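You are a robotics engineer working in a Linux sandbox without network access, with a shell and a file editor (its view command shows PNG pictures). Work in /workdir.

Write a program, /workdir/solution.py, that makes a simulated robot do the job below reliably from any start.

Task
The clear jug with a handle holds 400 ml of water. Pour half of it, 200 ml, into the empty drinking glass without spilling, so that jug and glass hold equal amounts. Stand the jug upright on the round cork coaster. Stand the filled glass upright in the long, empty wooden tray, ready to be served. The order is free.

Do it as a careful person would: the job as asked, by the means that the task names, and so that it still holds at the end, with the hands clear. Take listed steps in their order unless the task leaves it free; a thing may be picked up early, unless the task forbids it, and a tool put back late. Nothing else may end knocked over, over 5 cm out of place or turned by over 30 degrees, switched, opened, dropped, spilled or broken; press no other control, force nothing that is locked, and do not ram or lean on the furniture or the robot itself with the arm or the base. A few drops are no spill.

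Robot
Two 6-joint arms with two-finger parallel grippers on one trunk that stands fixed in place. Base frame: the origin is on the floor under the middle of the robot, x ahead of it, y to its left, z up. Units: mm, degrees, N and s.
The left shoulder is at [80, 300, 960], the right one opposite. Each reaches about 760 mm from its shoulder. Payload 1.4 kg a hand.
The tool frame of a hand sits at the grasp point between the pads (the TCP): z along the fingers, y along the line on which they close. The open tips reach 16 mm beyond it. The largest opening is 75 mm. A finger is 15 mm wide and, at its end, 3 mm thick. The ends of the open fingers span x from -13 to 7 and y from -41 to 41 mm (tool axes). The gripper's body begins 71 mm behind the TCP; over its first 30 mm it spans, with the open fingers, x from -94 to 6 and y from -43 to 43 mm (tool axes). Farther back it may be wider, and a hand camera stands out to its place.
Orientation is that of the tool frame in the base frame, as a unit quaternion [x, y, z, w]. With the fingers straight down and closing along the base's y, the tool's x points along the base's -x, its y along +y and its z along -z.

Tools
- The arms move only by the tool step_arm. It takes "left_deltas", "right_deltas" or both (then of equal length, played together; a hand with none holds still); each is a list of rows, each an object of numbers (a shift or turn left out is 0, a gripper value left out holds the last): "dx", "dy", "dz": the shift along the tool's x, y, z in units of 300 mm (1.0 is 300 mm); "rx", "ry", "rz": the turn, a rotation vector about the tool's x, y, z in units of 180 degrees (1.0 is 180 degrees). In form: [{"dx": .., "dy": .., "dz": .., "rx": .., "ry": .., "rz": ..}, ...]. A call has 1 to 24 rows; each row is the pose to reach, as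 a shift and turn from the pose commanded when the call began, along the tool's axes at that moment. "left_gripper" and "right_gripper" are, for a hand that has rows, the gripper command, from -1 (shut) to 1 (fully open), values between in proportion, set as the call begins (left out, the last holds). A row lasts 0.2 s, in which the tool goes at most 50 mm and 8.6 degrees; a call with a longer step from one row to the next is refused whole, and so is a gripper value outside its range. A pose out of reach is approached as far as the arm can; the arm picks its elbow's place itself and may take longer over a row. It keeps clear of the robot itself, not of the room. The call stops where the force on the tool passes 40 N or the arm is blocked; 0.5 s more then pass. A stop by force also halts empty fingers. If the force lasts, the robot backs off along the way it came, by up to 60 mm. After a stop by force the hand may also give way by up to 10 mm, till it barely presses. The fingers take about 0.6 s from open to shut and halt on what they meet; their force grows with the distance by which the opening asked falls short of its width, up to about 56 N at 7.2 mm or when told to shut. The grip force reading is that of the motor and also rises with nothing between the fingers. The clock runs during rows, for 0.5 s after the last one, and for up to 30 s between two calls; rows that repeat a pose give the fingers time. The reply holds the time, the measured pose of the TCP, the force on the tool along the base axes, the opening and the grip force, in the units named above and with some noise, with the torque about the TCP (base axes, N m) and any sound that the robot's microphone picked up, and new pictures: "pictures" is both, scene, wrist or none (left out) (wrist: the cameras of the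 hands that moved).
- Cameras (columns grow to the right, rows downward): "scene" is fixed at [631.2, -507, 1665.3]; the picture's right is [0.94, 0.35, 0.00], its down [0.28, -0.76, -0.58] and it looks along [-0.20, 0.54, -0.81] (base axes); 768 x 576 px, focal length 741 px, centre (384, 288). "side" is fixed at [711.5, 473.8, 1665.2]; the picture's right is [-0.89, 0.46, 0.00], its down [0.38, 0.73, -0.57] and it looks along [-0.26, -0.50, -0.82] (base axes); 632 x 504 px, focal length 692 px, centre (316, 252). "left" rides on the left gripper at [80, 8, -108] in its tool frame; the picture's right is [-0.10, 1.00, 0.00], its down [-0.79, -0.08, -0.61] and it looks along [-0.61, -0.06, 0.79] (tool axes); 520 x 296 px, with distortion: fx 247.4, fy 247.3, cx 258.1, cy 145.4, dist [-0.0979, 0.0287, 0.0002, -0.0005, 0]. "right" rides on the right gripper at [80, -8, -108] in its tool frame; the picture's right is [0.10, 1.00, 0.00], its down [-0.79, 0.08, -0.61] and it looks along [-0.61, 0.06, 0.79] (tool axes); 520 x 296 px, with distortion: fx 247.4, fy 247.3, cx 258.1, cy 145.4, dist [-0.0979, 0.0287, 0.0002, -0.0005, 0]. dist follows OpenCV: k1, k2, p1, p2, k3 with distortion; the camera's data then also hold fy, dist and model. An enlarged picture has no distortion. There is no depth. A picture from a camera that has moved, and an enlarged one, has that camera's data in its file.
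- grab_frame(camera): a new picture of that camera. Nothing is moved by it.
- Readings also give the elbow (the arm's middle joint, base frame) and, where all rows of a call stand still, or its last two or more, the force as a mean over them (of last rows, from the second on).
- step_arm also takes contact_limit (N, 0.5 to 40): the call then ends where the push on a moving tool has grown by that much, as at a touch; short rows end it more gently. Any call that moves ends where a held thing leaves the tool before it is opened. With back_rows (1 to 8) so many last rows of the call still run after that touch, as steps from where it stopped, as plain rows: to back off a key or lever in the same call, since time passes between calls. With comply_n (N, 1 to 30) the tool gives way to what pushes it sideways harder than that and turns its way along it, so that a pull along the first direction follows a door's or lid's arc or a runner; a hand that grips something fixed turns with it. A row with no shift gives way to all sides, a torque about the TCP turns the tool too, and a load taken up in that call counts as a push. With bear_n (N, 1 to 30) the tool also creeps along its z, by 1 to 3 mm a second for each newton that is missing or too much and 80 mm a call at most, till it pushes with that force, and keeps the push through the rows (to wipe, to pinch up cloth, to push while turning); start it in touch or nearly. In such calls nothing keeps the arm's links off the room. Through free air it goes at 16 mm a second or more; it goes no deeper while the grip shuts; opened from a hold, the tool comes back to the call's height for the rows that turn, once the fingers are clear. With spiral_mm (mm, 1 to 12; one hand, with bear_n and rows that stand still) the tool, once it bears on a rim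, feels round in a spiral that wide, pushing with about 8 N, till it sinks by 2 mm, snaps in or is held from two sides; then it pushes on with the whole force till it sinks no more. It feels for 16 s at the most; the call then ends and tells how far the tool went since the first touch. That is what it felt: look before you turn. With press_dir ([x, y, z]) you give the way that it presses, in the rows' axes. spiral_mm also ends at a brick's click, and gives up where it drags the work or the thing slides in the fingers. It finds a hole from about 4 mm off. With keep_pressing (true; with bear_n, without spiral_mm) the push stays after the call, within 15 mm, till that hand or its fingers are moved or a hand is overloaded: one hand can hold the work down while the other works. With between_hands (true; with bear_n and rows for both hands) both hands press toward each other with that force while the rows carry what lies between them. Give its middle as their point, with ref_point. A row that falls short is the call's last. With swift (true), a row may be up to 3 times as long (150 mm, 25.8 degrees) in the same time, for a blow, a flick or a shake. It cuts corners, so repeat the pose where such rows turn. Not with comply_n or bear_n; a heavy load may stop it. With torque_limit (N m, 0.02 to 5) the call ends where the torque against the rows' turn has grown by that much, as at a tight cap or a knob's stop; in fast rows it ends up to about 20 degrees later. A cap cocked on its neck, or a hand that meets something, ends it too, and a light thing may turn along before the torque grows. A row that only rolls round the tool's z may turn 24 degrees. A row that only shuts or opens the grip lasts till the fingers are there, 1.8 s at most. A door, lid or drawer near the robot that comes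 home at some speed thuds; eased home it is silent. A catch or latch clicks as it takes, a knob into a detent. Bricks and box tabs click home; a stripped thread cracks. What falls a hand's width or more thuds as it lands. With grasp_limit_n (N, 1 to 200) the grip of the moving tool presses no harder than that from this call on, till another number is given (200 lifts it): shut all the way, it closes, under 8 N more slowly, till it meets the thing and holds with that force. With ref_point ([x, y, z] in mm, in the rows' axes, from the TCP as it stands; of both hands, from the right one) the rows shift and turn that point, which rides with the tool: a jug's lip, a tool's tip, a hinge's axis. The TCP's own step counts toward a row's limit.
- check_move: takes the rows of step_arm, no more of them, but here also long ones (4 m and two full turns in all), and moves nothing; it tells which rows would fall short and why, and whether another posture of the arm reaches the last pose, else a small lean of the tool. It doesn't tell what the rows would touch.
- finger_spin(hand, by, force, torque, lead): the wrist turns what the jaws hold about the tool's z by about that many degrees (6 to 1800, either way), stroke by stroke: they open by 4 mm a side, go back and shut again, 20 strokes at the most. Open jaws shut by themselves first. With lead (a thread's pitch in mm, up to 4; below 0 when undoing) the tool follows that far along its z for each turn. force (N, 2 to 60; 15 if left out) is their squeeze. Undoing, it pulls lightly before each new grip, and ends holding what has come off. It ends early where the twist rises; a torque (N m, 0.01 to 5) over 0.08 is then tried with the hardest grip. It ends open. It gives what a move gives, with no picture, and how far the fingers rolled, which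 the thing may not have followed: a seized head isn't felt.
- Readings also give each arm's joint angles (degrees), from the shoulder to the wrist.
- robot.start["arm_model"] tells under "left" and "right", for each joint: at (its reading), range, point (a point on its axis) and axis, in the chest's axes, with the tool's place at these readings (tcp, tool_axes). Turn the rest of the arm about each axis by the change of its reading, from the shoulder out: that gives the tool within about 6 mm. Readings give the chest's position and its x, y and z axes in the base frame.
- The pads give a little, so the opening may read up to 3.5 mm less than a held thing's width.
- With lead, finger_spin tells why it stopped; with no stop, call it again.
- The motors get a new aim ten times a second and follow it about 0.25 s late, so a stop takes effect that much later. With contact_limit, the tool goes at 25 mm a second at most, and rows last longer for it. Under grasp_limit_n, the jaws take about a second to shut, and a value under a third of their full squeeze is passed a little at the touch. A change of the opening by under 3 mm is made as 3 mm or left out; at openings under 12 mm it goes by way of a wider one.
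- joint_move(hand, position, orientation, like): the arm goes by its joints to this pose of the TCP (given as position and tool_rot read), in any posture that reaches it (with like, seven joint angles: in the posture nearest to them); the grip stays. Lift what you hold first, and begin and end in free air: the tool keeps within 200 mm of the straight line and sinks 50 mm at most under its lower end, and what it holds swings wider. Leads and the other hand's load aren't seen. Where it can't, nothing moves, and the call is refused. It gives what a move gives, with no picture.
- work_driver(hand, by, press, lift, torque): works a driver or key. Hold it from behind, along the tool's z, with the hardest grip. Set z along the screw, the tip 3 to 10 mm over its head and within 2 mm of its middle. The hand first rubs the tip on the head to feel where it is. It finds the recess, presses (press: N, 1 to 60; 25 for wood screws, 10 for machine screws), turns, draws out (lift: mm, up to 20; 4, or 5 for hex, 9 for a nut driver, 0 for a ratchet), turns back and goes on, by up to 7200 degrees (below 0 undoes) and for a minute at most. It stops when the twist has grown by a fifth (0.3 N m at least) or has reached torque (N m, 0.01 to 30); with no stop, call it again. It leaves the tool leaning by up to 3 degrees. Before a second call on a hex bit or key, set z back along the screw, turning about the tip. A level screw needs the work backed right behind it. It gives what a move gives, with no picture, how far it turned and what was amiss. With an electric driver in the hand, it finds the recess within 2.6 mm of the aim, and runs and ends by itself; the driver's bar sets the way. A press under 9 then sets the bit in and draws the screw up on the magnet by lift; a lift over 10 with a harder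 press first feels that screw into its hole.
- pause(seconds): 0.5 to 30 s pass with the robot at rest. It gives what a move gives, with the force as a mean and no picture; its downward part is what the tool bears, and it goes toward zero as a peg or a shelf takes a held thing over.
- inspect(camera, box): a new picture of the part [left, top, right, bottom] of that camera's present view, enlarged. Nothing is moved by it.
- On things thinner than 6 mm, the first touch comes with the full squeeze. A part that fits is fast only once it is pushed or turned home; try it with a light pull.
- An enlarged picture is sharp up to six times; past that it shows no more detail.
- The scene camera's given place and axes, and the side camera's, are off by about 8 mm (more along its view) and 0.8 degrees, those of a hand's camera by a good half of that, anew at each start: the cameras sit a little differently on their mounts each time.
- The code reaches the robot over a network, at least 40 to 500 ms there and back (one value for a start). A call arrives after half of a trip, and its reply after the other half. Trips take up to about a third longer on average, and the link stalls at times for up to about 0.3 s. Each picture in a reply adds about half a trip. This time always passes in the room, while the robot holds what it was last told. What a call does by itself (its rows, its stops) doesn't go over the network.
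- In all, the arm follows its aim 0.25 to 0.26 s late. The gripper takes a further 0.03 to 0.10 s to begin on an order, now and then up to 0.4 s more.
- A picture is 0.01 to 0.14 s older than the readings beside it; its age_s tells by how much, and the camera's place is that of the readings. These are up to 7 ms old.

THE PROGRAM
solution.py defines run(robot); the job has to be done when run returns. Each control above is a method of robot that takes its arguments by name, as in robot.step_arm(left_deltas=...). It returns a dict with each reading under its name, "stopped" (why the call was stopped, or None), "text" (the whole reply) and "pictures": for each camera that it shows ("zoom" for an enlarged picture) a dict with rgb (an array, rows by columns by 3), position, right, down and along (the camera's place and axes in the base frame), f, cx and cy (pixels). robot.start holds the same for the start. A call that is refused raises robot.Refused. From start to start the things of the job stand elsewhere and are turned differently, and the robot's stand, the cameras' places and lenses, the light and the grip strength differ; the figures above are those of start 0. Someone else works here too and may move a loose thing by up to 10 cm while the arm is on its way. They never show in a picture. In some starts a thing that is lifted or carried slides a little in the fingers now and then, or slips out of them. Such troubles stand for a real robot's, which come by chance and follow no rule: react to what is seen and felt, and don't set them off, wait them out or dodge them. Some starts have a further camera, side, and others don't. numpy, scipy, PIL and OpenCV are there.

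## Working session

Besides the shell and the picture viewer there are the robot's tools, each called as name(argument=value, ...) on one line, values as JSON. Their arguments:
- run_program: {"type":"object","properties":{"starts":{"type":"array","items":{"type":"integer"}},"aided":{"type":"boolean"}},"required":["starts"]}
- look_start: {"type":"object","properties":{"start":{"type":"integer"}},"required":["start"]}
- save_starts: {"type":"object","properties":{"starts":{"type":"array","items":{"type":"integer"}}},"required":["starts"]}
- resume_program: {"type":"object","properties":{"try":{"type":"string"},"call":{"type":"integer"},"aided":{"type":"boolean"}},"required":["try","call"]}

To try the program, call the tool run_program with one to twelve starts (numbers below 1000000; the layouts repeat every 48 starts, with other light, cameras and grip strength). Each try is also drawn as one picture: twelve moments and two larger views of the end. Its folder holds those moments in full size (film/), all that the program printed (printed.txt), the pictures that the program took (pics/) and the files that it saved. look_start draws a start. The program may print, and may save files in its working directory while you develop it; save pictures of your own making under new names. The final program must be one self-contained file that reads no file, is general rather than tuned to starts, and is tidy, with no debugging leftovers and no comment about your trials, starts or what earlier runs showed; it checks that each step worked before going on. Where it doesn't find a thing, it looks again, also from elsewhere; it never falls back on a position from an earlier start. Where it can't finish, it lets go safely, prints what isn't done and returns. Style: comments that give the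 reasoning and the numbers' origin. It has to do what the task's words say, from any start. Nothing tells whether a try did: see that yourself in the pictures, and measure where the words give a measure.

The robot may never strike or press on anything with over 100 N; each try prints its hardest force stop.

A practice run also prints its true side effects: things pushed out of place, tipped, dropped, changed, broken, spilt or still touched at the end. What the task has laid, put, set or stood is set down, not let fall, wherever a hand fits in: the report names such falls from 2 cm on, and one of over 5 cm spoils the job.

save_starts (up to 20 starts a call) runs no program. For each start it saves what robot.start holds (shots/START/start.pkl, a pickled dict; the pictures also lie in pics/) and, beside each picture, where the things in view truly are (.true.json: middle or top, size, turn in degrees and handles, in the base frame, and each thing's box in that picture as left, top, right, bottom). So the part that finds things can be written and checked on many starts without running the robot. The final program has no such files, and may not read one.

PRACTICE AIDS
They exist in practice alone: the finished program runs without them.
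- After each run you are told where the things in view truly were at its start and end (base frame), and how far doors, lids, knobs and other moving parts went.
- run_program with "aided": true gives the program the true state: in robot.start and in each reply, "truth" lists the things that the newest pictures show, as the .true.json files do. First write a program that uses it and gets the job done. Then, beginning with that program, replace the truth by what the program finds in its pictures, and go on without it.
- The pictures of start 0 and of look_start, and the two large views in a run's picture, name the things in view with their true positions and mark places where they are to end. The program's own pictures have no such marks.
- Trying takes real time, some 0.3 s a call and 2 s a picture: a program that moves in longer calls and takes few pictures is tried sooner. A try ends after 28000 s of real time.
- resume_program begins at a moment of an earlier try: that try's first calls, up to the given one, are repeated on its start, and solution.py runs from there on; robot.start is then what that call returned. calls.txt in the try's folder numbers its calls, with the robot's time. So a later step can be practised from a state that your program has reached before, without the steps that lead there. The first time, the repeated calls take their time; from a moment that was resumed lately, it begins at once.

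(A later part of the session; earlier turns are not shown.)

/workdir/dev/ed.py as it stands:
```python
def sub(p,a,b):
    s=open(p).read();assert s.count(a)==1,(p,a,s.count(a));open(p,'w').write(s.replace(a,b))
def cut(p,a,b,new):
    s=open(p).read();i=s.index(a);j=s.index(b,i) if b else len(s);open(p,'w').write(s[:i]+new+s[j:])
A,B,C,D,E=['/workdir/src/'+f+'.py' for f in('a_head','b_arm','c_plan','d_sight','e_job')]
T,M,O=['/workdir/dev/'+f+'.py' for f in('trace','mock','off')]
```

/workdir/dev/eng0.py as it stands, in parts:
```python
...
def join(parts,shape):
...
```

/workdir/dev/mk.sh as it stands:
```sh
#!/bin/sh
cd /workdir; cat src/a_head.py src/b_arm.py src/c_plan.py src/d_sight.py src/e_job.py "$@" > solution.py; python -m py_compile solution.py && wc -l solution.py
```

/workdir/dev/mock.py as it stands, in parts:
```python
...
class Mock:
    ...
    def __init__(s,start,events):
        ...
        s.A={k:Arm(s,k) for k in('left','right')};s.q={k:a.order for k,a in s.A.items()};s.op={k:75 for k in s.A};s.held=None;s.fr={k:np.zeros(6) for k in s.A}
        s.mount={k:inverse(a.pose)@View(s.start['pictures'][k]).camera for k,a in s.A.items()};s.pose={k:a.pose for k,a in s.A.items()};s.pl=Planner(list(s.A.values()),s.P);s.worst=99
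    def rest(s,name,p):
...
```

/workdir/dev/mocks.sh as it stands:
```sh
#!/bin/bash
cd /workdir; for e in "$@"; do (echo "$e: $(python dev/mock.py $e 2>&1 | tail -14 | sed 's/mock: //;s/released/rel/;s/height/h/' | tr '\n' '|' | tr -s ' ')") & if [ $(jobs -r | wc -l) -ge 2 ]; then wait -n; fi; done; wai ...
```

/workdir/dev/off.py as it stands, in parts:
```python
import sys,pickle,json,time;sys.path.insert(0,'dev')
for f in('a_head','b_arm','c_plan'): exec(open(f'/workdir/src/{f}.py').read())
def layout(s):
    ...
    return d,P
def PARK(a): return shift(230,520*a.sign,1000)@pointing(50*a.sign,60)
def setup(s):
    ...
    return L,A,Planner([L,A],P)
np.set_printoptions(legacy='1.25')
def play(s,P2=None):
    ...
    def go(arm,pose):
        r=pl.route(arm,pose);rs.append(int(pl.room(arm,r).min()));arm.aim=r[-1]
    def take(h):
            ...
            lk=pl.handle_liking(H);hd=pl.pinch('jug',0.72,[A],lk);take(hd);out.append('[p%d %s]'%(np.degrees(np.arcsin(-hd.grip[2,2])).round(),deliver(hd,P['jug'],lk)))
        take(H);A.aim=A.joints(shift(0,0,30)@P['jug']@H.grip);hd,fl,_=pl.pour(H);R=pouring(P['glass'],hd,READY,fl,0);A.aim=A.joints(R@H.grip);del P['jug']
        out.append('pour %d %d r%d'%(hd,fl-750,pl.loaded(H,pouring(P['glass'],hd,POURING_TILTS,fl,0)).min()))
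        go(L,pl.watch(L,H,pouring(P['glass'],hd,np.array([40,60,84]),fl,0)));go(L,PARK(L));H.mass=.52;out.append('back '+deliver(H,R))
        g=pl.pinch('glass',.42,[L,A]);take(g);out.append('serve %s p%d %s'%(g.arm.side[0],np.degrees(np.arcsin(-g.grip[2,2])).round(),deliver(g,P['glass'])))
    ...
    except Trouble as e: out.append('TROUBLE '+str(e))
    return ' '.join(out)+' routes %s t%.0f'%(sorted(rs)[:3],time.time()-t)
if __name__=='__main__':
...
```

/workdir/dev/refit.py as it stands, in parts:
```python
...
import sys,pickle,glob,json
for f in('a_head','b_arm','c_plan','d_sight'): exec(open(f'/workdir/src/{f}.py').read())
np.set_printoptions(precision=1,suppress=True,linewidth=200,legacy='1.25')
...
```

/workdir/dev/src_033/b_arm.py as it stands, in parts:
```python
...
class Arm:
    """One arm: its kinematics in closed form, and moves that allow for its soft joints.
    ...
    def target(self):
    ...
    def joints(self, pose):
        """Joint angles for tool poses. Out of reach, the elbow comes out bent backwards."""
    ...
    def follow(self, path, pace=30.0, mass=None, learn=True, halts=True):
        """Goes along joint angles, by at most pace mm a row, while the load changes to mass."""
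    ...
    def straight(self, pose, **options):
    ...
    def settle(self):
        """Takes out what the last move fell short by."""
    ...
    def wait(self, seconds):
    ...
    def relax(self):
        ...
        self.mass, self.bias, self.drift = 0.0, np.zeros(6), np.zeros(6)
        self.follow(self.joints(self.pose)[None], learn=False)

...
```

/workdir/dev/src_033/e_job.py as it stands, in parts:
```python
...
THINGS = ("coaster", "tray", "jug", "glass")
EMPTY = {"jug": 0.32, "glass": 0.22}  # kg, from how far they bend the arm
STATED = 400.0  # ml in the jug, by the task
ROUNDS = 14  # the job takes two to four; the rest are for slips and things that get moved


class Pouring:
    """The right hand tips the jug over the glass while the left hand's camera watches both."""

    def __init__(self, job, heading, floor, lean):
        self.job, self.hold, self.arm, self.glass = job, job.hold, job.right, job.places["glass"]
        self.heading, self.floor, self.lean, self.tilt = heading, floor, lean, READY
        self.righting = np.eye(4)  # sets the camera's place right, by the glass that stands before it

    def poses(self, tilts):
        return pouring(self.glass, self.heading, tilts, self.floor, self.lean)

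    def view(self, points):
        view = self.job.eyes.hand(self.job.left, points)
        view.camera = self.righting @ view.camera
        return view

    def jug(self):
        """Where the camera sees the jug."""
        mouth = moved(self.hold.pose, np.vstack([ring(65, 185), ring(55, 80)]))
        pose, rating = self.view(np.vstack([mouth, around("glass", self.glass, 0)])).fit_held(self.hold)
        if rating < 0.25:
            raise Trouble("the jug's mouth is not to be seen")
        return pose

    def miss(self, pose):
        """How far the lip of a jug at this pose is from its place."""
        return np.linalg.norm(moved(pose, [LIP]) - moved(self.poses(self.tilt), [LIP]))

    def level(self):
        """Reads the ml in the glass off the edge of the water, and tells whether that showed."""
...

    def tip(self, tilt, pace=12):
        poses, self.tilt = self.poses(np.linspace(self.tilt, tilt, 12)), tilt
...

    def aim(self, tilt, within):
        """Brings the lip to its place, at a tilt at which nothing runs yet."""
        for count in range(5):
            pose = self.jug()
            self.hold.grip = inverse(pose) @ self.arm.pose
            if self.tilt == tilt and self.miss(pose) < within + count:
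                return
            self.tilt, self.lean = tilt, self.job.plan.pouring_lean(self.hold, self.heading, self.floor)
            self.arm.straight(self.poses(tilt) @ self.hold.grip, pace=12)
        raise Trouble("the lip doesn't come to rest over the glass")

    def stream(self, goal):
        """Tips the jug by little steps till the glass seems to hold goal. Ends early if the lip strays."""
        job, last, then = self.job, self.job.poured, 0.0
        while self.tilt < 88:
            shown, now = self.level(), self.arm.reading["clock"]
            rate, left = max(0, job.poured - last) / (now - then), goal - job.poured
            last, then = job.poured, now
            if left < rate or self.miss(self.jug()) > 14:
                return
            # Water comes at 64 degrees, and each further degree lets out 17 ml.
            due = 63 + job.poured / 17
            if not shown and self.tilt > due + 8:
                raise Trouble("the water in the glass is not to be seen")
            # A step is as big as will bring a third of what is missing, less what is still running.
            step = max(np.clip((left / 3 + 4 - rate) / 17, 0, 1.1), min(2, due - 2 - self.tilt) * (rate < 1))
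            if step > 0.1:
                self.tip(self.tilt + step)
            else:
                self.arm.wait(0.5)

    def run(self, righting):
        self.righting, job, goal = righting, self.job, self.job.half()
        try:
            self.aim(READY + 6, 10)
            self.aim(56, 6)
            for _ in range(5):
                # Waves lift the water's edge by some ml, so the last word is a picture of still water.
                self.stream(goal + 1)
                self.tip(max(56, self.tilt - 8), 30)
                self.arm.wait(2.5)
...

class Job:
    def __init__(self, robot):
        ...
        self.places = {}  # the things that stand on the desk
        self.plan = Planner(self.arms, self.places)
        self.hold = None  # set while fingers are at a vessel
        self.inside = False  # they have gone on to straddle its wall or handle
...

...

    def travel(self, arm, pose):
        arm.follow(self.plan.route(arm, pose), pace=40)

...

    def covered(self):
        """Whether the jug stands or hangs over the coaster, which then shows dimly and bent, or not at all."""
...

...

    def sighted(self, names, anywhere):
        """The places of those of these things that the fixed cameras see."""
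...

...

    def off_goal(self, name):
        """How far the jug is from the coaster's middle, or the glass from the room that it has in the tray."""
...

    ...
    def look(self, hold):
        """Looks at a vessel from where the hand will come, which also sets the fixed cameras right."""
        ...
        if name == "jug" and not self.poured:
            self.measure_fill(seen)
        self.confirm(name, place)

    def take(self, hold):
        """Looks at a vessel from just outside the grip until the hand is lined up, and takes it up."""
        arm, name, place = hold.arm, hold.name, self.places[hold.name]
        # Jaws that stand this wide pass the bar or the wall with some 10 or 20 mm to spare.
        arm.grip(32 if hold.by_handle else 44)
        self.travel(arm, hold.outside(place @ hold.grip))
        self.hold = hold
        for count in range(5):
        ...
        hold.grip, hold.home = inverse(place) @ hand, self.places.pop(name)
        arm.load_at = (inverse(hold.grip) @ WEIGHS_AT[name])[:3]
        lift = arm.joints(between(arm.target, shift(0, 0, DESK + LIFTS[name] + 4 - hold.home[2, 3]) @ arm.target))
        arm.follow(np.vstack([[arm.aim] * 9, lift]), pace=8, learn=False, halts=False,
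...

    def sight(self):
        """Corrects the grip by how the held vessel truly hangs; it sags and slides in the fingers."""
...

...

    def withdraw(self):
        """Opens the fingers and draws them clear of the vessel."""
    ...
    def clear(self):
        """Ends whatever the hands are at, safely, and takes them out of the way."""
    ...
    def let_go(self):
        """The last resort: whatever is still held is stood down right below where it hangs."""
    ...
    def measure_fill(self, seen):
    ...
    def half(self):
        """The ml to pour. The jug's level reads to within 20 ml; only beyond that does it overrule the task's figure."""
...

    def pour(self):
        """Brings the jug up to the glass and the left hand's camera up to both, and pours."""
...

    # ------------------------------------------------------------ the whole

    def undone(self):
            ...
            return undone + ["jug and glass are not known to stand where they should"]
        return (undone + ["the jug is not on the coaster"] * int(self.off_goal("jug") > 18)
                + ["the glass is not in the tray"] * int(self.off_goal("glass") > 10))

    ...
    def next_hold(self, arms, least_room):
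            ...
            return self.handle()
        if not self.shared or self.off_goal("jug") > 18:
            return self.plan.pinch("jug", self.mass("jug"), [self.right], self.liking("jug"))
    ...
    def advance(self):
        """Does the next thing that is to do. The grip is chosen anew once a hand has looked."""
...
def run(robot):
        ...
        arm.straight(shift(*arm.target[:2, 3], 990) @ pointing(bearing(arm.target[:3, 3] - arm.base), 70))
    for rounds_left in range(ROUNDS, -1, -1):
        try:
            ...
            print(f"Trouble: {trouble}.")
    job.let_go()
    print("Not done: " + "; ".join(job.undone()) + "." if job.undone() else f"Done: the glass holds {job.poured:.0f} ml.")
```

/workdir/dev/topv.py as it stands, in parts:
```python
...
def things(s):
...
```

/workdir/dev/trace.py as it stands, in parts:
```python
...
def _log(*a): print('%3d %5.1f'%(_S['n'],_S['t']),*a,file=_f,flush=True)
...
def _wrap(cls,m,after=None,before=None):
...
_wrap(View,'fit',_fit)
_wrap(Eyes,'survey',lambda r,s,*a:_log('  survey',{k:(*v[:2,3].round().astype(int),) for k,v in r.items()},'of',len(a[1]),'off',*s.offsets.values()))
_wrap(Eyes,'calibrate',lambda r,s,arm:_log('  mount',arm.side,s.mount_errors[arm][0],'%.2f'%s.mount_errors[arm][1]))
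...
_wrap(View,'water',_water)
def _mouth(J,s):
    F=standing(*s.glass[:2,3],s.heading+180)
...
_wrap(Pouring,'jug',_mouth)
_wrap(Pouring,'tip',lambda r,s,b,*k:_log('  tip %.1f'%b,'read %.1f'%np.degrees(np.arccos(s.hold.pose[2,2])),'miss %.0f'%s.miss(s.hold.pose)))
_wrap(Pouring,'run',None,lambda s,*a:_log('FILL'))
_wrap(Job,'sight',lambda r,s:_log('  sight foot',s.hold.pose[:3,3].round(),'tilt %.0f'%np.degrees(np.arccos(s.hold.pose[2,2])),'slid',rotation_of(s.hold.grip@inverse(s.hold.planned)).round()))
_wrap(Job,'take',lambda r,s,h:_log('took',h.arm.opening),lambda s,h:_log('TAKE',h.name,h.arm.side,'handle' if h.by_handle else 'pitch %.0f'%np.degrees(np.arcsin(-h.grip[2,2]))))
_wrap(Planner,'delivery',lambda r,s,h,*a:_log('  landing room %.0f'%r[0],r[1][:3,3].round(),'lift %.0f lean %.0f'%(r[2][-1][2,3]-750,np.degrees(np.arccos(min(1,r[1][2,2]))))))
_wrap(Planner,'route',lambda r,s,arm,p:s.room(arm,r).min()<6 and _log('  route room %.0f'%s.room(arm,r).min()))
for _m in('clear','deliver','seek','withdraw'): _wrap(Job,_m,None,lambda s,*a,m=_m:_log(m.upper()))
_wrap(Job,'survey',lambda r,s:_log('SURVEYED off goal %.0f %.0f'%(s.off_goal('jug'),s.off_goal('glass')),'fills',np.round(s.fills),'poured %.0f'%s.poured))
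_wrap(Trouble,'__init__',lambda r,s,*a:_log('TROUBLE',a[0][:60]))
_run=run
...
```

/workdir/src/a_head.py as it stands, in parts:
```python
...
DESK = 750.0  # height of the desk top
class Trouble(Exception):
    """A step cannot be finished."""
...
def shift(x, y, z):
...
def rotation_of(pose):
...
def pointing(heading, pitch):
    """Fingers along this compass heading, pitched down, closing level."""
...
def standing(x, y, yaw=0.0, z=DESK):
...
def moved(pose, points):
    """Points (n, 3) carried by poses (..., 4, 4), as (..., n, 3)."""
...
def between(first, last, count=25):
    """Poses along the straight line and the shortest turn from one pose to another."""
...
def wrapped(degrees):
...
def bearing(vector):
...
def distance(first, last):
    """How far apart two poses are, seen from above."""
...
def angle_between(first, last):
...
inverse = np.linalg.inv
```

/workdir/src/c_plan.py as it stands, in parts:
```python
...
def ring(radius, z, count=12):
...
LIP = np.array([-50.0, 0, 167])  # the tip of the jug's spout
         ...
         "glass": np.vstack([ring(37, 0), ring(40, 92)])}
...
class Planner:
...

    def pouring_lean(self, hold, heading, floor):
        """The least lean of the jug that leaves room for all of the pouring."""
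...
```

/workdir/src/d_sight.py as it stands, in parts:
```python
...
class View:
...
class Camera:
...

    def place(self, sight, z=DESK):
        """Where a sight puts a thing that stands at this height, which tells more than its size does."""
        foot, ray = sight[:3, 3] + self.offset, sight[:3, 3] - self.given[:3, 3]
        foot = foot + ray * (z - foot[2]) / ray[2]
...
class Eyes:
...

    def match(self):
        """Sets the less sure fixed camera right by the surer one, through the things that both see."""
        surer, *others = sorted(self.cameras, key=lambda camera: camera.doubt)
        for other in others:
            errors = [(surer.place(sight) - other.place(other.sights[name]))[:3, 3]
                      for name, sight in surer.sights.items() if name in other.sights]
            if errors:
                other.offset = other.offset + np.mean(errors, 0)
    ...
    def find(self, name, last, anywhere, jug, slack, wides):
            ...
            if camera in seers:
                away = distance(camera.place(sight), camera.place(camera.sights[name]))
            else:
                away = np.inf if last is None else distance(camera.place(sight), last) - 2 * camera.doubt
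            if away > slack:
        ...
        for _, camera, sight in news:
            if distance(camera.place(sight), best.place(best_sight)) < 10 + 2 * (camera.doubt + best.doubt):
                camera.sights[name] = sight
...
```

```bash
cd /workdir; cp -r src dev/src_mid; python - <<'EOF'
exec(open('dev/ed.py').read())
sub(B,"self.follow(self.joints(self.pose)[None], learn=False)","self.follow(self.joints(self.pose)[None], pace=10, learn=False)")
sub(C,'''    def pouring_lean(self''','''    def stage(self, hold, way):
        """The first part of a held vessel's way: some 90 mm, up to a place where the arm may rest."""
        gone = np.r_[0, np.cumsum(distance(way[1:], way[:-1]))]
        halts = (gone > 90) & (gone < gone[-1] - 40) & (self.loaded(hold, way) > 0)
        return way[:halts.argmax() + 1] if halts.any() else way

    def pouring_lean(self''')
sub(D,'''    def match(self):
        """Sets the less sure fixed camera right by the surer one, through the things that both see."""
        surer, *others = sorted(self.cameras, key=lambda camera: camera.doubt)
        for other in others:
            errors = [(surer.place(sight) - other.place(other.sights[name]))[:3, 3]
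                      for name, sight in surer.sights.items() if name in other.sights]
''','''    def match(self, heights):
        """Sets the less sure fixed camera right by the surer one, through the things that both see at these heights."""
        surer, *others = sorted(self.cameras, key=lambda camera: camera.doubt)
        for other in others:
            errors = [(surer.place(name, z) - other.place(name, z))[:3, 3]
                      for name, z in heights.items() if name in surer.sights and name in other.sights]
''')
sub(D,'''    def place(self, sight, z=DESK):
        """Where a sight puts a thing that stands at this height, which tells more than its size does."""
''','''    def place(self, name, z=DESK):
        return self.grounded(self.sights[name], z)

    def grounded(self, sight, z=DESK):
        """Where a sight puts a thing that stands at this height, which tells more than its size does."""
''')
sub(D,"away = distance(camera.place(sight), camera.place(camera.sights[name]))","away = distance(camera.grounded(sight), camera.place(name))")
sub(D,"distance(camera.place(sight), last) - 2","distance(camera.grounded(sight), last) - 2")
sub(D,"if distance(camera.place(sight), best.place(best_sight))","if distance(camera.grounded(sight), best.grounded(best_sight))")

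cut(E,"class Pouring:","    def miss(",'''class Pouring:
    """The right hand tips the jug over the glass while the left hand's camera watches both."""

    def __init__(self, job, heading, floor, lean):
        self.job, self.hold, self.arm, self.glass = job, job.hold, job.right, job.places["glass"]
        self.heading, self.floor, self.lean, self.tilt = heading, floor, lean, READY
        self.righting = np.eye(4)  # sets the camera's place right, by the glass that stands before it
        self.dry = 0.0  # lines in the empty glass that could pass for the water's edge

    def poses(self, tilts):
        return pouring(self.glass, self.heading, tilts, self.floor, self.lean)

    def view(self, points):
        view = self.job.eyes.hand(self.job.left, points)
        view.camera = self.righting @ view.camera
        return view

    def jug_view(self):
        return self.view(moved(self.hold.pose, np.vstack([ring(60, 182), ring(50, 70)])))

    def glass_view(self):
        view = self.view(around("glass", self.glass, 12))
        if view.rate("glass", self.glass, 0.7 * view.scale(self.glass[:3, 3]), 2) < 0.2:
            raise Trouble("the glass has been moved")
        return view

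''')
cut(E,"    def level(self):","    def tip(",'''    def strayed(self):
        """Whether the lip has left its place. It may be 25 mm off before the stream meets the rim."""
        pose, rating = self.jug_view().fit("jug", self.hold.pose, 5, 5, 2.5, self.arm.pose[:3, 3])
        return rating < 0.18 or self.miss(pose) > 17

    def level(self):
        """Reads the ml in the glass off the edge of the water, and tells whether that showed."""
        heights, clarity = self.glass_view().water("glass", self.glass)
        amounts = np.array([volume("glass", height) for height in heights])
        clarity = (clarity - 0.7 * self.dry) * (amounts > self.job.poured - 20) * (amounts < self.job.poured + 110)
        if clarity.max() > 0.22:
            self.job.poured = amounts[clarity.argmax()]
        return clarity.max() > 0.22

''')
cut(E,"    def aim(self","class Job:",'''    def aim(self, tilt, within):
        """Brings the lip to its place, at a tilt at which nothing runs yet."""
        for count in range(5):
            pose = self.job.eyes.held(self.hold, self.jug_view())
            if pose is None:
                raise Trouble("the jug's mouth is not to be seen")
            self.job.hangs(pose)
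            self.job.check_handle()
            if self.tilt == tilt and self.miss(pose) < within + count:
                return
            self.glass_view()
            self.tilt, self.lean = tilt, self.job.plan.pouring_lean(self.hold, self.heading, self.floor)
            self.arm.straight(self.poses(tilt) @ self.hold.grip, pace=12)
        raise Trouble("the lip doesn't come to rest over the glass")

    def stream(self, goal):
        """Tips the jug by little steps till the glass seems to hold goal. Tells whether the lip kept its place."""
        job, last, then = self.job, self.job.poured, 0.0
        while True:
            self.level()
            now = self.arm.reading["clock"]
            rate, left = max(0, job.poured - last) / (now - then), goal - job.poured
            last, then = job.poured, now
            if left < rate:
                return True
            if self.strayed():
                return False
            # Water comes at 64 degrees, and each further degree lets out 17 ml.
            due = 63 + job.poured / 17 + (STATED - 2 * job.half()) / 17
            if self.tilt > due + 7:
                raise Trouble("the water in the glass is not seen to rise")
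            # A step is as big as will bring a third of what is missing, less what is still running.
            step = max(np.clip((left / 3 + 4 - rate) / 17, 0, 1.1), min(2, due - 2 - self.tilt) * (rate < 1))
            if step > 0.1:
                self.tip(self.tilt + step)
            else:
                self.arm.wait(0.5)

    def run(self, righting):
        self.righting, job, goal = righting, self.job, self.job.half()
        try:
            for tilt, within in ((38, 18), (48, 10), (56, 6)):
                self.aim(tilt, within)
            if not job.poured:
                self.dry = self.glass_view().water("glass", self.glass)[1].clip(0)
            for _ in range(5):
                # Waves lift the water's edge by some ml, so the last word is a picture of still water.
                steady = self.stream(goal + 1)
                self.tip(max(56, self.tilt - 8) if steady else 56, 30)
                self.arm.wait(2.5)
                job.shared = self.level() and job.poured > goal - 6
                if job.shared:
                    break
                if not steady:
                    self.aim(56, 6)
        finally:
            self.tip(READY, 40)


''')
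sub(E,'''        self.plan = Planner(self.arms, self.places)
''','''        self.plan = Planner(self.arms, self.places, self.eyes.shown)
        lenses = [camera.given[:3, 3] for camera in self.eyes.cameras]
        self.parking = {arm: self.plan.parking(arm, lenses) for arm in self.arms}
''')
cut(E,"    def travel(","    def covered(",'''    def travel(self, arm, pose, least_room=-8):
        room, route = self.plan.route(arm, pose)
        if room < least_room:
            raise Trouble(f"something is in the {arm.side} arm's way")
        arm.follow(route, pace=40)

    def park(self, arm):
        if distance(arm.target, self.parking[arm]) > 1:
            self.travel(arm, self.parking[arm], -np.inf)
            arm.grip(75)

''')
cut(E,"    def sighted(","    def off_goal(",'''    def refresh(self):
        """Takes each thing's place from the surest fixed camera that has seen it."""
        heights = dict.fromkeys(THINGS, DESK)
        if len(self.places.keys() & {"coaster", "tray"}) == 2:
            for name in self.places.keys() & STANDS_ON:
                heights[name] += STANDS_ON[name] * (self.off_goal(name) < 40)
        self.eyes.match(heights)
        for name, z in heights.items():
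            if self.eyes.seers(name):
                self.places[name] = self.eyes.seers(name)[0].place(name, z)
            elif name in self.places:
                self.places[name] = standing(*self.places[name][:2, 3], heading_of(self.places[name]), z)

    def track(self, names=None):
        """Follows the standing things by the fixed cameras, or looks for the named ones anywhere.

        Tells for each whether it is "still", "moved" or, with None, not seen.
        """
        found, wides = {}, {}
        for name in names or [name for name in THINGS if name in self.places]:
            slack = 25 if name == "coaster" and self.covered() else 10
            jug = self.jug() if found.get("jug", True) else None
            found[name] = self.eyes.find(name, self.places.get(name), bool(names), jug, slack, wides)
            self.refresh()
        return found

    def survey(self):
        """Finds all things anew; a hand goes to look for what the fixed cameras don't see."""
        for name, found in self.track(THINGS).items():
            if not found and not (name == "coaster" and self.covered()):
                self.eyes.forget(name)
                self.seek(name)
        self.refresh()

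    def seek(self, name):
        """Looks over the desk from several sides, with the hand well above all that stands there."""
        for arm, x, y, heading in ((self.right, 300, -120, 0), (self.left, 300, 120, -10), (self.right, 330, -330, 45),
                                   (self.left, 330, 330, -50), (self.right, 430, -60, 10), (self.left, 240, 0, -30)):
            self.travel(arm, shift(x, y, 985) @ pointing(heading, 80))
            self.eyes.calibrate(arm)
            found = self.track([name])[name]
            for guess in [] if found else self.eyes.hand(arm).search(name, 4):
                place, _, rating = self.locate(arm, name, guess, 15)
                found = rating > 0.45 and (name != "glass" or distance(place, self.places["jug"]) > 70)
                if found:
                    self.places[name] = place
                    self.refresh()
                    break
            self.park(arm)
            if found:
                return
        raise Trouble(f"the {name} is not to be seen standing anywhere")

    def locate(self, arm, name, guess, doubt):
        """A standing thing by a hand's camera: its place, the tilted pose that it shows in, and the rating.

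        The hand is truly turned some degrees from its reading, so the thing seems to lean. Standing
        it upright about the fingertips takes that error out.
        """
        self.view = self.eyes.hand(arm, around(name, guess, 1.5 * doubt))
        self.view.level = self.poured and level_of("glass", self.poured)
        seen, rating = self.view.fit(name, guess, doubt, 7, 3, arm.pose[:3, 3])
        return levelled(seen, arm.pose[:3, 3]), seen, rating

    def correct(self, name, place):
        """Sets the fixed cameras right by where a hand has found a thing."""
        self.places[name] = standing(*place[:2, 3], heading_of(place), self.places[name][2, 3])
        for camera in self.eyes.seers(name):
            camera.learn(name, self.places[name][:3, 3])
        self.refresh()

    def confirm(self, name, place):
        """Checks that nothing has been moved, and that the fixed cameras agree with a hand's look."""
        shifted = [other for other, found in self.track().items() if found == "moved"]
        if shifted or distance(place, self.places[name]) > 30:
            raise Trouble(f"the {(shifted or [name])[0]} has been moved")
        self.correct(name, place)

''')
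sub(E,'''STATED = 400.0''','''STANDS_ON = {"jug": 6, "glass": 4}  # the coaster's thickness, and that of the tray's floor
STATED = 400.0''')
sub(E,'''            self.measure_fill(seen)
        self.confirm(name, place)
''','''            self.measure_fill(seen)
        if distance(place, self.places[name]) > 25:
            # Either it was moved while the arm hid it, or the fixed cameras are far off.
            self.park(arm)
            if self.track()[name] == "still" or not self.eyes.seers(name):
                for camera in self.eyes.cameras:
                    camera.distrust()
                self.correct(name, place)
        self.confirm(name, place)
''')
sub(E,'''        arm.load_at = (inverse(hold.grip) @ WEIGHS_AT[name])[:3]
''','''        self.eyes.forget(name)
        arm.load_at = (inverse(hold.grip) @ WEIGHS_AT[name])[:3]
''')
cut(E,"    def sight(","    def withdraw(",'''    def hangs(self, pose):
        """Corrects the grip by how the held vessel is seen to hang; it sags and slides in the fingers."""
        self.hold.grip = inverse(pose) @ self.hold.arm.pose

    def review(self):
        """Looks at the held vessel and at the standing things. Tells whether all is much as it was."""
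        hold, grip = self.hold, self.hold.grip
        hold.arm.settle()
        pose = self.eyes.held(hold)
        if pose is not None:
            self.hangs(pose)
        return "moved" not in self.track().values() and angle_between(grip, hold.grip) < 12

    def carry(self, way):
        """Takes the held vessel along a way, with a look after each stage. Gives up where something has changed."""
        hold = self.hold
        while len(way) > 1:
            stage = self.plan.stage(hold, way)
            hold.arm.follow(hold.arm.joints(stage @ hold.grip), pace=20, halts=False)
            way = way[len(stage) - 1:]
            if not self.review():
                return False
        return True

    def deliver(self):
        """Carries the held vessel to its goal, looks whether it hangs right over it, and stands it there."""
        hold, arm, arrived = self.hold, self.hold.arm, False
        self.review()
        for count in range(9):
            if not arrived:
                room, end, way = self.plan.delivery(hold, self.liking(hold.name))
                arrived = self.carry(way)
            # A grip that has changed may have taken the room that the plan counted on.
            elif self.plan.loaded(hold, np.array([way[-1], end]), skip=["tray"]).min() < min(room, GOOD) - 7:
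                arrived = False
            elif (distance(hold.pose, way[-1]) < 6 + count
                  and np.linalg.norm(rotation_of(inverse(way[-1]) @ hold.pose)[:2]) < 3.5 + count / 2):
                return self.lower(end)
            else:
                arrived = self.carry(between(arm.target @ inverse(hold.grip), way[-1]))
        raise Trouble(f"the {hold.name} doesn't come to rest over its place")

    def lower(self, end):
        """Lowers the held vessel till the hand no longer follows. The soft arm then presses with a newton or two."""
        arm = self.hold.arm
        for deeper in (10, 22, 34, 46):
            arm.straight(shift(0, 0, -deeper) @ end @ self.hold.grip, pace=6, learn=False, halts=False)
            if arm.pose[2, 3] - arm.target[2, 3] > 5:
                break
        self.withdraw()

''')
cut(E,"    def pour(self):","    # ------------------------------------------------------------ the whole",'''    def check_handle(self):
        """The hand makes up for a jug that has swivelled a little; beyond that it is better taken anew."""
        if angle_between(self.hold.grip, self.hold.planned) > 28:
            raise Trouble("the jug has turned in the fingers")

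    def approach(self):
        """Brings the jug up to the glass, wherever that stands by then."""
        self.review()
        for _ in range(5):
            self.check_handle()
            heading, floor, lean, way = self.plan.pour(self.hold)
            if self.carry(way):
                return Pouring(self, heading, floor, lean)
        raise Trouble("the jug doesn't get to the glass")

    def pour(self):
        """Brings the jug up to the glass and the left hand's camera up to both, and pours."""
        pouring = self.approach()
        self.travel(self.left, self.plan.watch(self.left, self.hold, pouring.poses(np.array([READY, 50, 80]))))
        self.eyes.calibrate(self.left)
        place, seen, rating = self.locate(self.left, "glass", pouring.glass, 15)
        if rating < 0.35 or distance(place, pouring.glass) > 35 or self.track()["glass"] == "moved":
            raise Trouble("the glass has been moved")
        pouring.run(pouring.glass @ inverse(seen))
        self.park(self.left)

''')
sub(E,'''self.off_goal("jug") > 18)
''','''self.off_goal("jug") > OFF_COASTER)
''')
sub(E,'''self.off_goal("jug") > 18:''','''self.off_goal("jug") > OFF_COASTER:''')
sub(E,'''ROUNDS = 14''','''OFF_COASTER = 16.0  # so far from the coaster's middle, the jug's foot of radius 44 overhangs it by 10 mm
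ROUNDS = 14''')
cut(E,"    for rounds_left in","    job.let_go()",'''    troubles = []
    for rounds_left in range(ROUNDS, -1, -1):
        try:
            job.clear()
            job.survey()
            if not (job.undone() and rounds_left):
                break
            job.advance()
            troubles.clear()
        except (Trouble, robot.Refused) as trouble:
            print(f"Trouble: {trouble}.")
            troubles.append(str(trouble))
            if troubles.count(str(trouble)) == 4:
                break
''')

sub(T,'''_wrap(Eyes,'survey',lambda r,s,*a:_log('  survey',{k:(*v[:2,3].round().astype(int),) for k,v in r.items()},'of',len(a[1]),'off',*s.offsets.values()))''',
'''_wrap(Job,'track',lambda r,s,*a:_log('  track',*['%s %s %s %d'%(k,v,s.places[k][:2,3].round().astype(int) if k in s.places else '',len(s.eyes.seers(k))) for k,v in r.items()],'off',*[c.offset.round().astype(int) for c in s.eyes.cameras]))''')
cut(T,"def _mouth","_wrap(Pouring,'tip'",'''def _miss(r,s,J):
    F=standing(*s.glass[:2,3],s.heading+180)
    _log('  mouth lip',moved(inverse(F)@J,[LIP])[0].round(),'miss %.0f tilt %.1f/%.1f lean %.0f'%(r,np.degrees(np.arccos(J[2,2])),s.tilt,s.lean),'slid',rotation_of(inverse(J)@s.arm.pose@inverse(s.hold.planned)).round())
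_wrap(Pouring,'miss',_miss)
_wrap(Pouring,'strayed',lambda r,s:r and _log('STRAYED'))
''')
sub(T,""",'miss %.0f'%s.miss(s.hold.pose)))""","))")
sub(T,"_wrap(Job,'sight',lambda r,s:_log('  sight foot'","_wrap(Job,'review',lambda r,s:_log('  review',r,'foot'")
sub(T,"s.room(arm,r).min()<6 and _log('  route room %.0f'%s.room(arm,r).min())","r[0]<6 and _log('  route room %.0f'%r[0])")
sub(T,"('clear','deliver','seek','withdraw')","('clear','deliver','seek','lower')")
sub(T,"_wrap(Trouble,","_wrap(Job,'withdraw',None,lambda s:_log('WITHDRAW above aim %.0f'%(s.hold.arm.pose-s.hold.arm.target)[2,3],s.hold.pose[:3,3].round()))\n_wrap(Arm,'relax',lambda r,s:_log('  relaxed',(s.pose-s.target)[:3,3].round()))\n_wrap(View,'turned_held',lambda r,s,h:_log('WIDE',s._cam))\n_wrap(Trouble,")
sub(M,"Planner(list(s.A.values()),s.P)","Planner(list(s.A.values()),s.P,None)")
sub(O,"for f in('a_head','b_arm','c_plan')","for f in('a_head','b_arm','c_plan','d_sight')")
cut(O,"def PARK(a)","np.set_print",'''PK={}
def PARK(a): return PK[a.side]
def setup(s):
    d,P=layout(s)
    class R: start=d
    L,A=Arm(R,'left'),Arm(R,'right');ey=Eyes(R,[L,A]);pl=Planner([L,A],{},ey.shown)
    for a in(L,A): PK[a.side]=pl.parking(a,[c.given[:3,3] for c in ey.cameras])
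    for a in(L,A): a.aim=a.joints(PARK(a))
    pl.places=P
    return L,A,pl
''')
sub(O,"r=pl.route(arm,pose);rs.append(int(pl.room(arm,r).min()))","rm,r=pl.route(arm,pose);rs.append(int(rm))")
sub(O,"hd,fl,_=pl.pour(H)","J=P.pop('jug');hd,fl,_,way=pl.pour(H);P['jug']=J")
sub(O,"go(L,pl.watch(L,H,pouring(P['glass'],hd,np.array([40,60,84]),fl,0)))","js=pouring(P['glass'],hd,np.array([READY,50,80]),fl,0);w=pl.watch(L,H,js);out.append('w%.2f/%.2f a%d'%(pl.shown(L,w,moved(P['glass'],HULLS['glass'])),pl.shown(L,w,moved(js,HULLS['jug'][36:49]).reshape(-1,3)),wrapped(bearing(w[:3,2])-heading_of(js[-1]))));go(L,w)")
sub(O,"return ' '.join(out)","return ' '.join(out)+' pk%d,%d'%tuple(a.joints(PARK(a))[0].round() for a in(L,A))")
EOF
dev/mk.sh dev/trace.py; cd dev; time python off.py
```

```text
1624 solution.py
0 h-428 [p52 r33 lift26 sw-80] h23 pour 87 42 r12 w0.99/1.00 a30 back r23 lift42 sw70 serve l p23 r15 lift62 sw50 [-48   0] pk50,-50 routes [4, 8, 18] t5
1 h9 [p60 r30 lift26 sw40] h23 pour 96 42 r11 w1.00/1.00 a30 back r23 lift42 sw70 serve l p35 r21 lift62 sw30 [-12   0] pk50,-50 routes [8, 12, 16] t4
2 h-530 [p52 r28 lift26 sw-60] h23 pour 87 42 r14 w1.00/1.00 a30 back r15 lift42 sw70 serve l p26 r14 lift62 sw40 [12  0] pk50,-50 routes [8, 13, 18] t5
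3 h-131 [p45 r26 lift26 sw170] h22 pour 72 42 r12 w0.99/0.99 a40 back r21 lift42 sw80 serve r p26 r11 lift62 sw30 [60  0] pk50,-50 routes [8, 12, 15] t5
4 h-716 [p45 r30 lift26 sw-80] h23 pour 78 42 r13 w0.99/1.00 a30 back r23 lift42 sw70 serve r p30 r14 lift62 sw-80 [48  0] pk50,-50 routes [8, 13, 14] t3
5 h-420 [p45 r30 lift26 sw150] h-44 [p45 r27 lift26 sw40] h18 pour 90 42 r12 w1.00/1.00 a30 back r11 lift42 sw80 serve l p35 r22 lift62 sw40 [-36   0] pk50,-50 routes [8, 13, 16] t6
6 h-454 [p52 r30 lift26 sw-120] h23 pour 84 42 r14 w1.00/1.00 a30 back r23 lift42 sw70 serve r p35 r15 lift62 sw-20 [0 0] pk50,-50 routes [8, 17, 18] t5
7 h-509 [p45 r15 lift26 sw160] h20 pour 99 42 r14 w0.99/1.00 a20 back r17 lift42 sw60 serve l p42 r22 lift62 sw20 [48  0] pk50,-50 routes [7, 8, 15] t4
8 h-161 [p52 r24 lift26 sw140] h23 pour 96 42 r15 w1.00/1.00 a30 back r23 lift42 sw30 serve l p42 r22 lift62 sw10 [24  0] pk50,-50 routes [8, 17, 17] t4
9 h12 pour 108 42 r14 w0.99/1.00 a-14 back r12 lift42 sw40 serve r p30 r17 lift62 sw-70 [0 0] pk75,-125 routes [8, 15, 15] t3
10 h-516 [p45 r30 lift26 sw-110] h23 pour 96 42 r14 w1.00/1.00 a30 back r23 lift42 sw40 serve l p20 r8 lift62 sw59 [-12   0] pk50,-50 routes [2, 8, 14] t4
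11 h-109 [p60 r30 lift26 sw-60] h22 pour 81 42 r12 w0.99/1.00 a30 back r17 lift42 sw60 serve r p26 r12 lift62 sw30 [72  0] pk50,-50 routes [8, 14, 18] t5
12 h-58 [p52 r24 lift26 sw-30] h18 pour 186 42 r8 w0.99/1.00 a-14 back r13 lift42 sw-50 serve r p35 r17 lift62 sw10 [-24   0] pk50,-50 routes [8, 17, 18] t5
13 h-462 [p45 r24 lift26 sw110] h17 pour 87 42 r14 w1.00/1.00 a30 back r23 lift42 sw-20 serve l p23 r11 lift62 sw40 [-60   0] pk50,-50 routes [8, 8, 14] t3
14 h-7 [p60 r28 lift26 sw30] h23 pour 81 42 r11 w0.99/1.00 a30 back r23 lift42 sw60 serve r p30 r13 lift62 sw10 [0 0] pk50,-50 routes [8, 14, 18] t4
15 h-27 [p52 r17 lift26 sw-10] h23 pour 96 42 r13 w1.00/1.00 a30 back r23 lift42 sw-20 serve l p30 r22 lift62 sw20 [24  0] pk50,-50 routes [8, 14, 15] t4
16 h-531 [p52 r26 lift26 sw-60] h18 pour 87 42 r9 w0.99/1.00 a30 back r19 lift42 sw70 serve l p26 r12 lift62 sw20 [-36   0] pk50,-50 routes [8, 9, 18] t5
17 h-495 [p52 r18 lift26 sw-110] h19 pour 87 42 r13 w0.99/1.00 a30 back r23 lift42 sw60 serve l p26 r20 lift62 sw30 [-24   0] pk50,-50 routes [7, 8, 10] t4
18 h0 [p60 r30 lift26 sw70] h23 pour 84 42 r14 w0.99/1.00 a30 back r18 lift42 sw90 serve r p42 r14 lift62 sw20 [0 0] pk50,-50 routes [8, 14, 18] t5
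19 h17 pour 102 42 r13 w1.00/1.00 a20 back r22 lift42 sw40 serve l p30 r16 lift62 sw-30 [36  0] pk50,-50 routes [8, 12, 22] t3
20 h0 [p52 r26 lift26 sw40] h23 pour 108 42 r14 w0.99/1.00 a-14 back r16 lift42 sw40 serve l p42 r20 lift62 sw70 [0 0] pk50,-50 routes [8, 16, 16] t4
21 h16 pour 84 42 r14 w0.99/1.00 a30 back r22 lift42 sw80 serve l p30 r15 lift62 sw20 [0 0] pk50,-50 routes [8, 12, 28] t3
22 h-390 [p40 r20 lift26 sw150] h16 pour 102 42 r14 w0.99/1.00 a-14 back r21 lift42 sw40 serve l p26 r16 lift62 sw90 [24  0] pk50,-50 routes [8, 10, 13] t3
23 h-49 [p52 r24 lift26 sw110] h23 pour 96 42 r7 w1.00/1.00 a30 back r15 lift42 sw30 serve l p35 r20 lift62 sw30 [0 0] pk50,-50 routes [8, 15, 17] t5
24 h-31 [p52 r22 lift26 sw130] h17 pour 90 42 r11 w1.00/1.00 a30 back r17 lift42 sw50 serve l p42 r21 lift62 sw0 [-24   0] pk50,-50 routes [8, 14, 18] t5
25 h-481 [p60 r17 lift26 sw-130] h20 pour 78 42 r13 w0.99/1.00 a30 back r23 lift42 sw60 serve r p26 r11 lift62 sw-70 [-12  12] pk50,-50 routes [8, 10, 12] t4
26 h-429 [p45 r20 lift26 sw-150] h16 pour 90 42 r14 w1.00/1.00 a30 back r23 lift42 sw40 serve r p30 r12 lift62 sw-20 [0 0] pk50,-50 routes [8, 12, 13] t4
27 h-52 [p45 r29 lift26 sw150] h23 pour 93 42 r15 w1.00/1.00 a30 back r16 lift42 sw70 serve l p42 r19 lift62 sw0 [0 0] pk50,-50 routes [8, 16, 19] t4
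28 h-55 [p60 r26 lift26 sw130] h21 pour 72 42 r13 w0.99/0.99 a40 back r20 lift42 sw70 serve l p20 r10 lift62 sw50 [-60   0] pk50,-50 routes [8, 9, 18] t4
29 h-108 [p45 r29 lift26 sw150] h18 pour 90 42 r13 w0.99/1.00 a30 back r18 lift42 sw80 serve l p26 r19 lift62 sw50 [48  0] pk50,-50 routes [6, 8, 19] t5
30 h17 pour 87 42 r12 w0.99/1.00 a30 back r19 lift42 sw70 serve r p42 r22 lift62 sw-10 [0 0] pk50,-50 routes [8, 28, 28] t3
31 h5 [p45 r26 lift26 sw30] h19 pour 75 42 r14 w1.00/1.00 a30 back r17 lift42 sw70 serve r p35 r17 lift62 sw10 [0 0] pk50,-50 routes [8, 18, 18] t5
32 h15 pour 93 42 r13 w0.99/1.00 a30 back r11 lift42 sw60 serve l p42 r20 lift62 sw40 [36  0] pk50,-50 routes [8, 14, 28] t3
33 h11 pour 93 42 r12 w0.99/1.00 a30 back r23 lift42 sw60 serve l p30 r12 lift62 sw20 [0 0] pk50,-50 routes [8, 11, 28] t3
34 h-559 [p45 r15 lift26 sw-30] h21 pour 84 42 r14 w0.99/1.00 a30 back r21 lift42 sw70 serve l p35 r21 lift62 sw40 [-36   0] pk50,-50 routes [8, 13, 16] t4
35 h-4 [p45 r27 lift26 sw20] h23 pour 99 42 r13 w1.00/1.00 a30 back r23 lift42 sw30 serve l p42 r20 lift62 sw-10 [0 0] pk50,-50 routes [8, 18, 20] t3
real	2m26.716s
user	2m23.406s
sys	0m2.502s
```

```bash
cd /workdir; time dev/mocks.sh "1" "19 60:slide:18" "9 noside" "4 50:move:coaster:50:40"
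```

```text
1:  rel jug h 0 t 146 call 147 tilt 2| rel glass h 1 t 205 call 189 tilt 2|Done: the glass holds 200 ml.|end: calls 197 t 219 cpu 38 water 202 spill 0 jug off 5 glass [-5. -1.] /tmp/mock6846|
19 60:slide:18:  slid 63 jug| rel jug h 0 t 148 call 153 tilt 3| rel glass h 1 t 212 call 200 tilt 1|Done: the glass holds 203 ml.|end: calls 208 t 226 cpu 40 water 201 spill 0 jug off 10 glass [29. 0.] /tmp/mock6857|
9 noside:  rel jug h 0 t 141 call 134 tilt 2| rel glass h 1 t 215 call 180 tilt 2|Done: the glass holds 202 ml.|end: calls 187 t 232 cpu 33 water 200 spill 0 jug off 9 glass [ 1. -7.] /tmp/mock6873|
4 50:move:coaster:50:40:  moved coaster| rel jug h 1 t 91 call 79 tilt 2|Trouble: there is no way to carry the jug by its rim.|Trouble: there is no way to carry the jug by its rim.|Trouble: there is no way to carry the jug by its rim.|Trouble: there is no way to carry the jug by its rim.|Not done: the water is not shared; the jug is not on the coaster; the glass is not in the tray.|end: calls 93 t 111 cpu 32 water 0 spill 0 jug off 340 glass [203. -39.] /tmp/mock6885|
real	1m12.576s
user	2m20.155s
sys	0m1.950s
```

```bash
cd /workdir; grep -v "  fit " /tmp/mock6885/log.txt | cut -c1-170 | sed -n 1,40p; cd dev; python - <<'EOF'
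from off import *
import numpy as np
a=np.array([[*layout(s)[1][k][:2,3]] for s in range(36) for k in('jug','glass','coaster','tray')]).reshape(36,4,2)
for i,k in enumerate(('jug','glass','coaster','tray')): print(k,a[:,i].min(0).round(),a[:,i].max(0).round())
print(a[4])
EOF
```

```text
  2   4.2 CLEAR
 16  11.5   track coaster moved [407 -34] 2 tray moved [739   6] 2 jug moved [ 657 -261] 1 glass moved [532   9] 2 off [ 20 -22   0] [0 0 0]
 16  11.5 SURVEYED off goal 338 118 fills [] poured 0
 18  25.8   mount right [-0.1 -0.8 -0.1] 1.22
 19  25.8   locate jug 0.94 [-10   9   0] 
 19  25.8   water jug 70.2:1.18 (404 ml) 66.2:0.51 (380 ml) []
 20  25.8   track coaster still [407 -34] 2 tray still [739   6] 2 jug still [ 657 -261] 1 glass still [532   9] 2 off [ 20 -22   0] [0 0 0]
 20  25.8 TAKE jug right pitch 45
 24  32.5   locate jug 0.58 [4 4 0] 
 25  32.5   track coaster still [397 -26] 2 tray still [729  14] 2 jug still [ 648 -253] 1 glass still [522  17] 2 off [ 10 -14   0] [-10   8   0]
 29  41.6 took 8
 29  41.6 DELIVER
 33  42.9   track coaster still [400 -24] 2 tray still [732  16] 2 glass still [525  19] 2 off [ 13 -12   0] [-7 10  0]
 33  42.9   review True foot [ 650. -250.  784.] tilt 0 slid [-0.  0. -0.]
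 33  42.9   landing room 31 [400. -24. 756.] lift 26 lean 0
 38  48.3   track coaster still [400 -24] 2 tray still [732  16] 2 glass still [525  19] 2 off [ 13 -12   0] [-7 10  0]
 38  48.3   review True foot [ 580. -187.  783.] tilt 1 slid [-0.  1. -1.]
 43  53.7   track coaster still [400 -24] 2 tray still [732  16] 2 glass still [525  19] 2 off [ 13 -12   0] [-7 10  0]
 43  53.7   review True foot [ 508. -124.  777.] tilt 0 slid [-0.  1. -0.]
 48  59.1   track coaster still [400 -24] 2 tray still [732  16] 2 glass still [525  19] 2 off [ 13 -12   0] [-7 10  0]
 48  59.1   review True foot [439. -59. 775.] tilt 0 slid [-0.  1. -0.]
 56  63.7   track coaster moved [450  16] 2 tray still [732  16] 2 glass still [525  19] 2 off [ 13 -12   0] [-7 10  0]
 56  63.7   review False foot [400. -24. 776.] tilt 0 slid [-0.  1. -0.]
 56  63.7   landing room 9 [ 650. -251.  750.] lift 26 lean 0
 61  70.7   track coaster still [450  16] 2 tray still [732  16] 2 glass still [525  19] 2 off [ 13 -12   0] [-7 10  0]
 61  70.7   review True foot [470. -88. 777.] tilt 1 slid [ 1.  0. -0.]
 66  75.7   track coaster still [450  16] 2 tray still [732  16] 2 glass still [525  19] 2 off [ 13 -12   0] [-7 10  0]
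 66  75.7   review True foot [ 542. -152.  775.] tilt 0 slid [-0.  1. -1.]
 71  80.7   track coaster still [450  16] 2 tray still [732  16] 2 glass still [525  19] 2 off [ 13 -12   0] [-7 10  0]
 71  80.7   review True foot [ 609. -216.  775.] tilt 0 slid [-0.  0.  0.]
 76  85.2   track coaster still [450  16] 2 tray still [732  16] 2 glass still [525  19] 2 off [ 13 -12   0] [-7 10  0]
 76  85.2   review True foot [ 651. -251.  777.] tilt 1 slid [-0.  1. -1.]
 76  85.2 LOWER
 77  89.1 WITHDRAW above aim 12 [ 660. -252.  752.]
 78  91.0   relaxed [-1. -0.  0.]
 81  95.7     off aim right [-11.  -2. -35.] aim [ 13.  24.  -1.  74. -24.  26.] order [ 13.  23.   5.  74. -24.  27.]
 81  95.7 CLEAR
 81  95.7   route room 0
 87 101.1   track coaster still [450  16] 2 tray still [732  16] 2 jug still [ 659 -253] 2 glass still [525  19] 2 off [ 13 -12   0] [-7 10  0]
 87 101.1 SURVEYED off goal 341 118 fills [404.] poured 0
jug [ 453. -305.] [660. -33.]
glass [296. -77.] [577. 184.]
coaster [ 292. -251.] [452. -22.]
tray [ 614. -139.] [771. 140.]
[[ 651.72641288 -248.84084168]
 [ 527.           21.        ]
 [ 402.          -22.        ]
 [ 734.           18.        ]]
```

```bash
cd /workdir; python - <<'EOF'
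exec(open('dev/ed.py').read())
sub(E,"for deeper in (10, 22, 34, 46):","for deeper in (8, 17, 28, 42):")
EOF
dev/mk.sh dev/trace.py; rm -rf dev/src_035; cp -r src dev/src_035
```

```text
1624 solution.py
```

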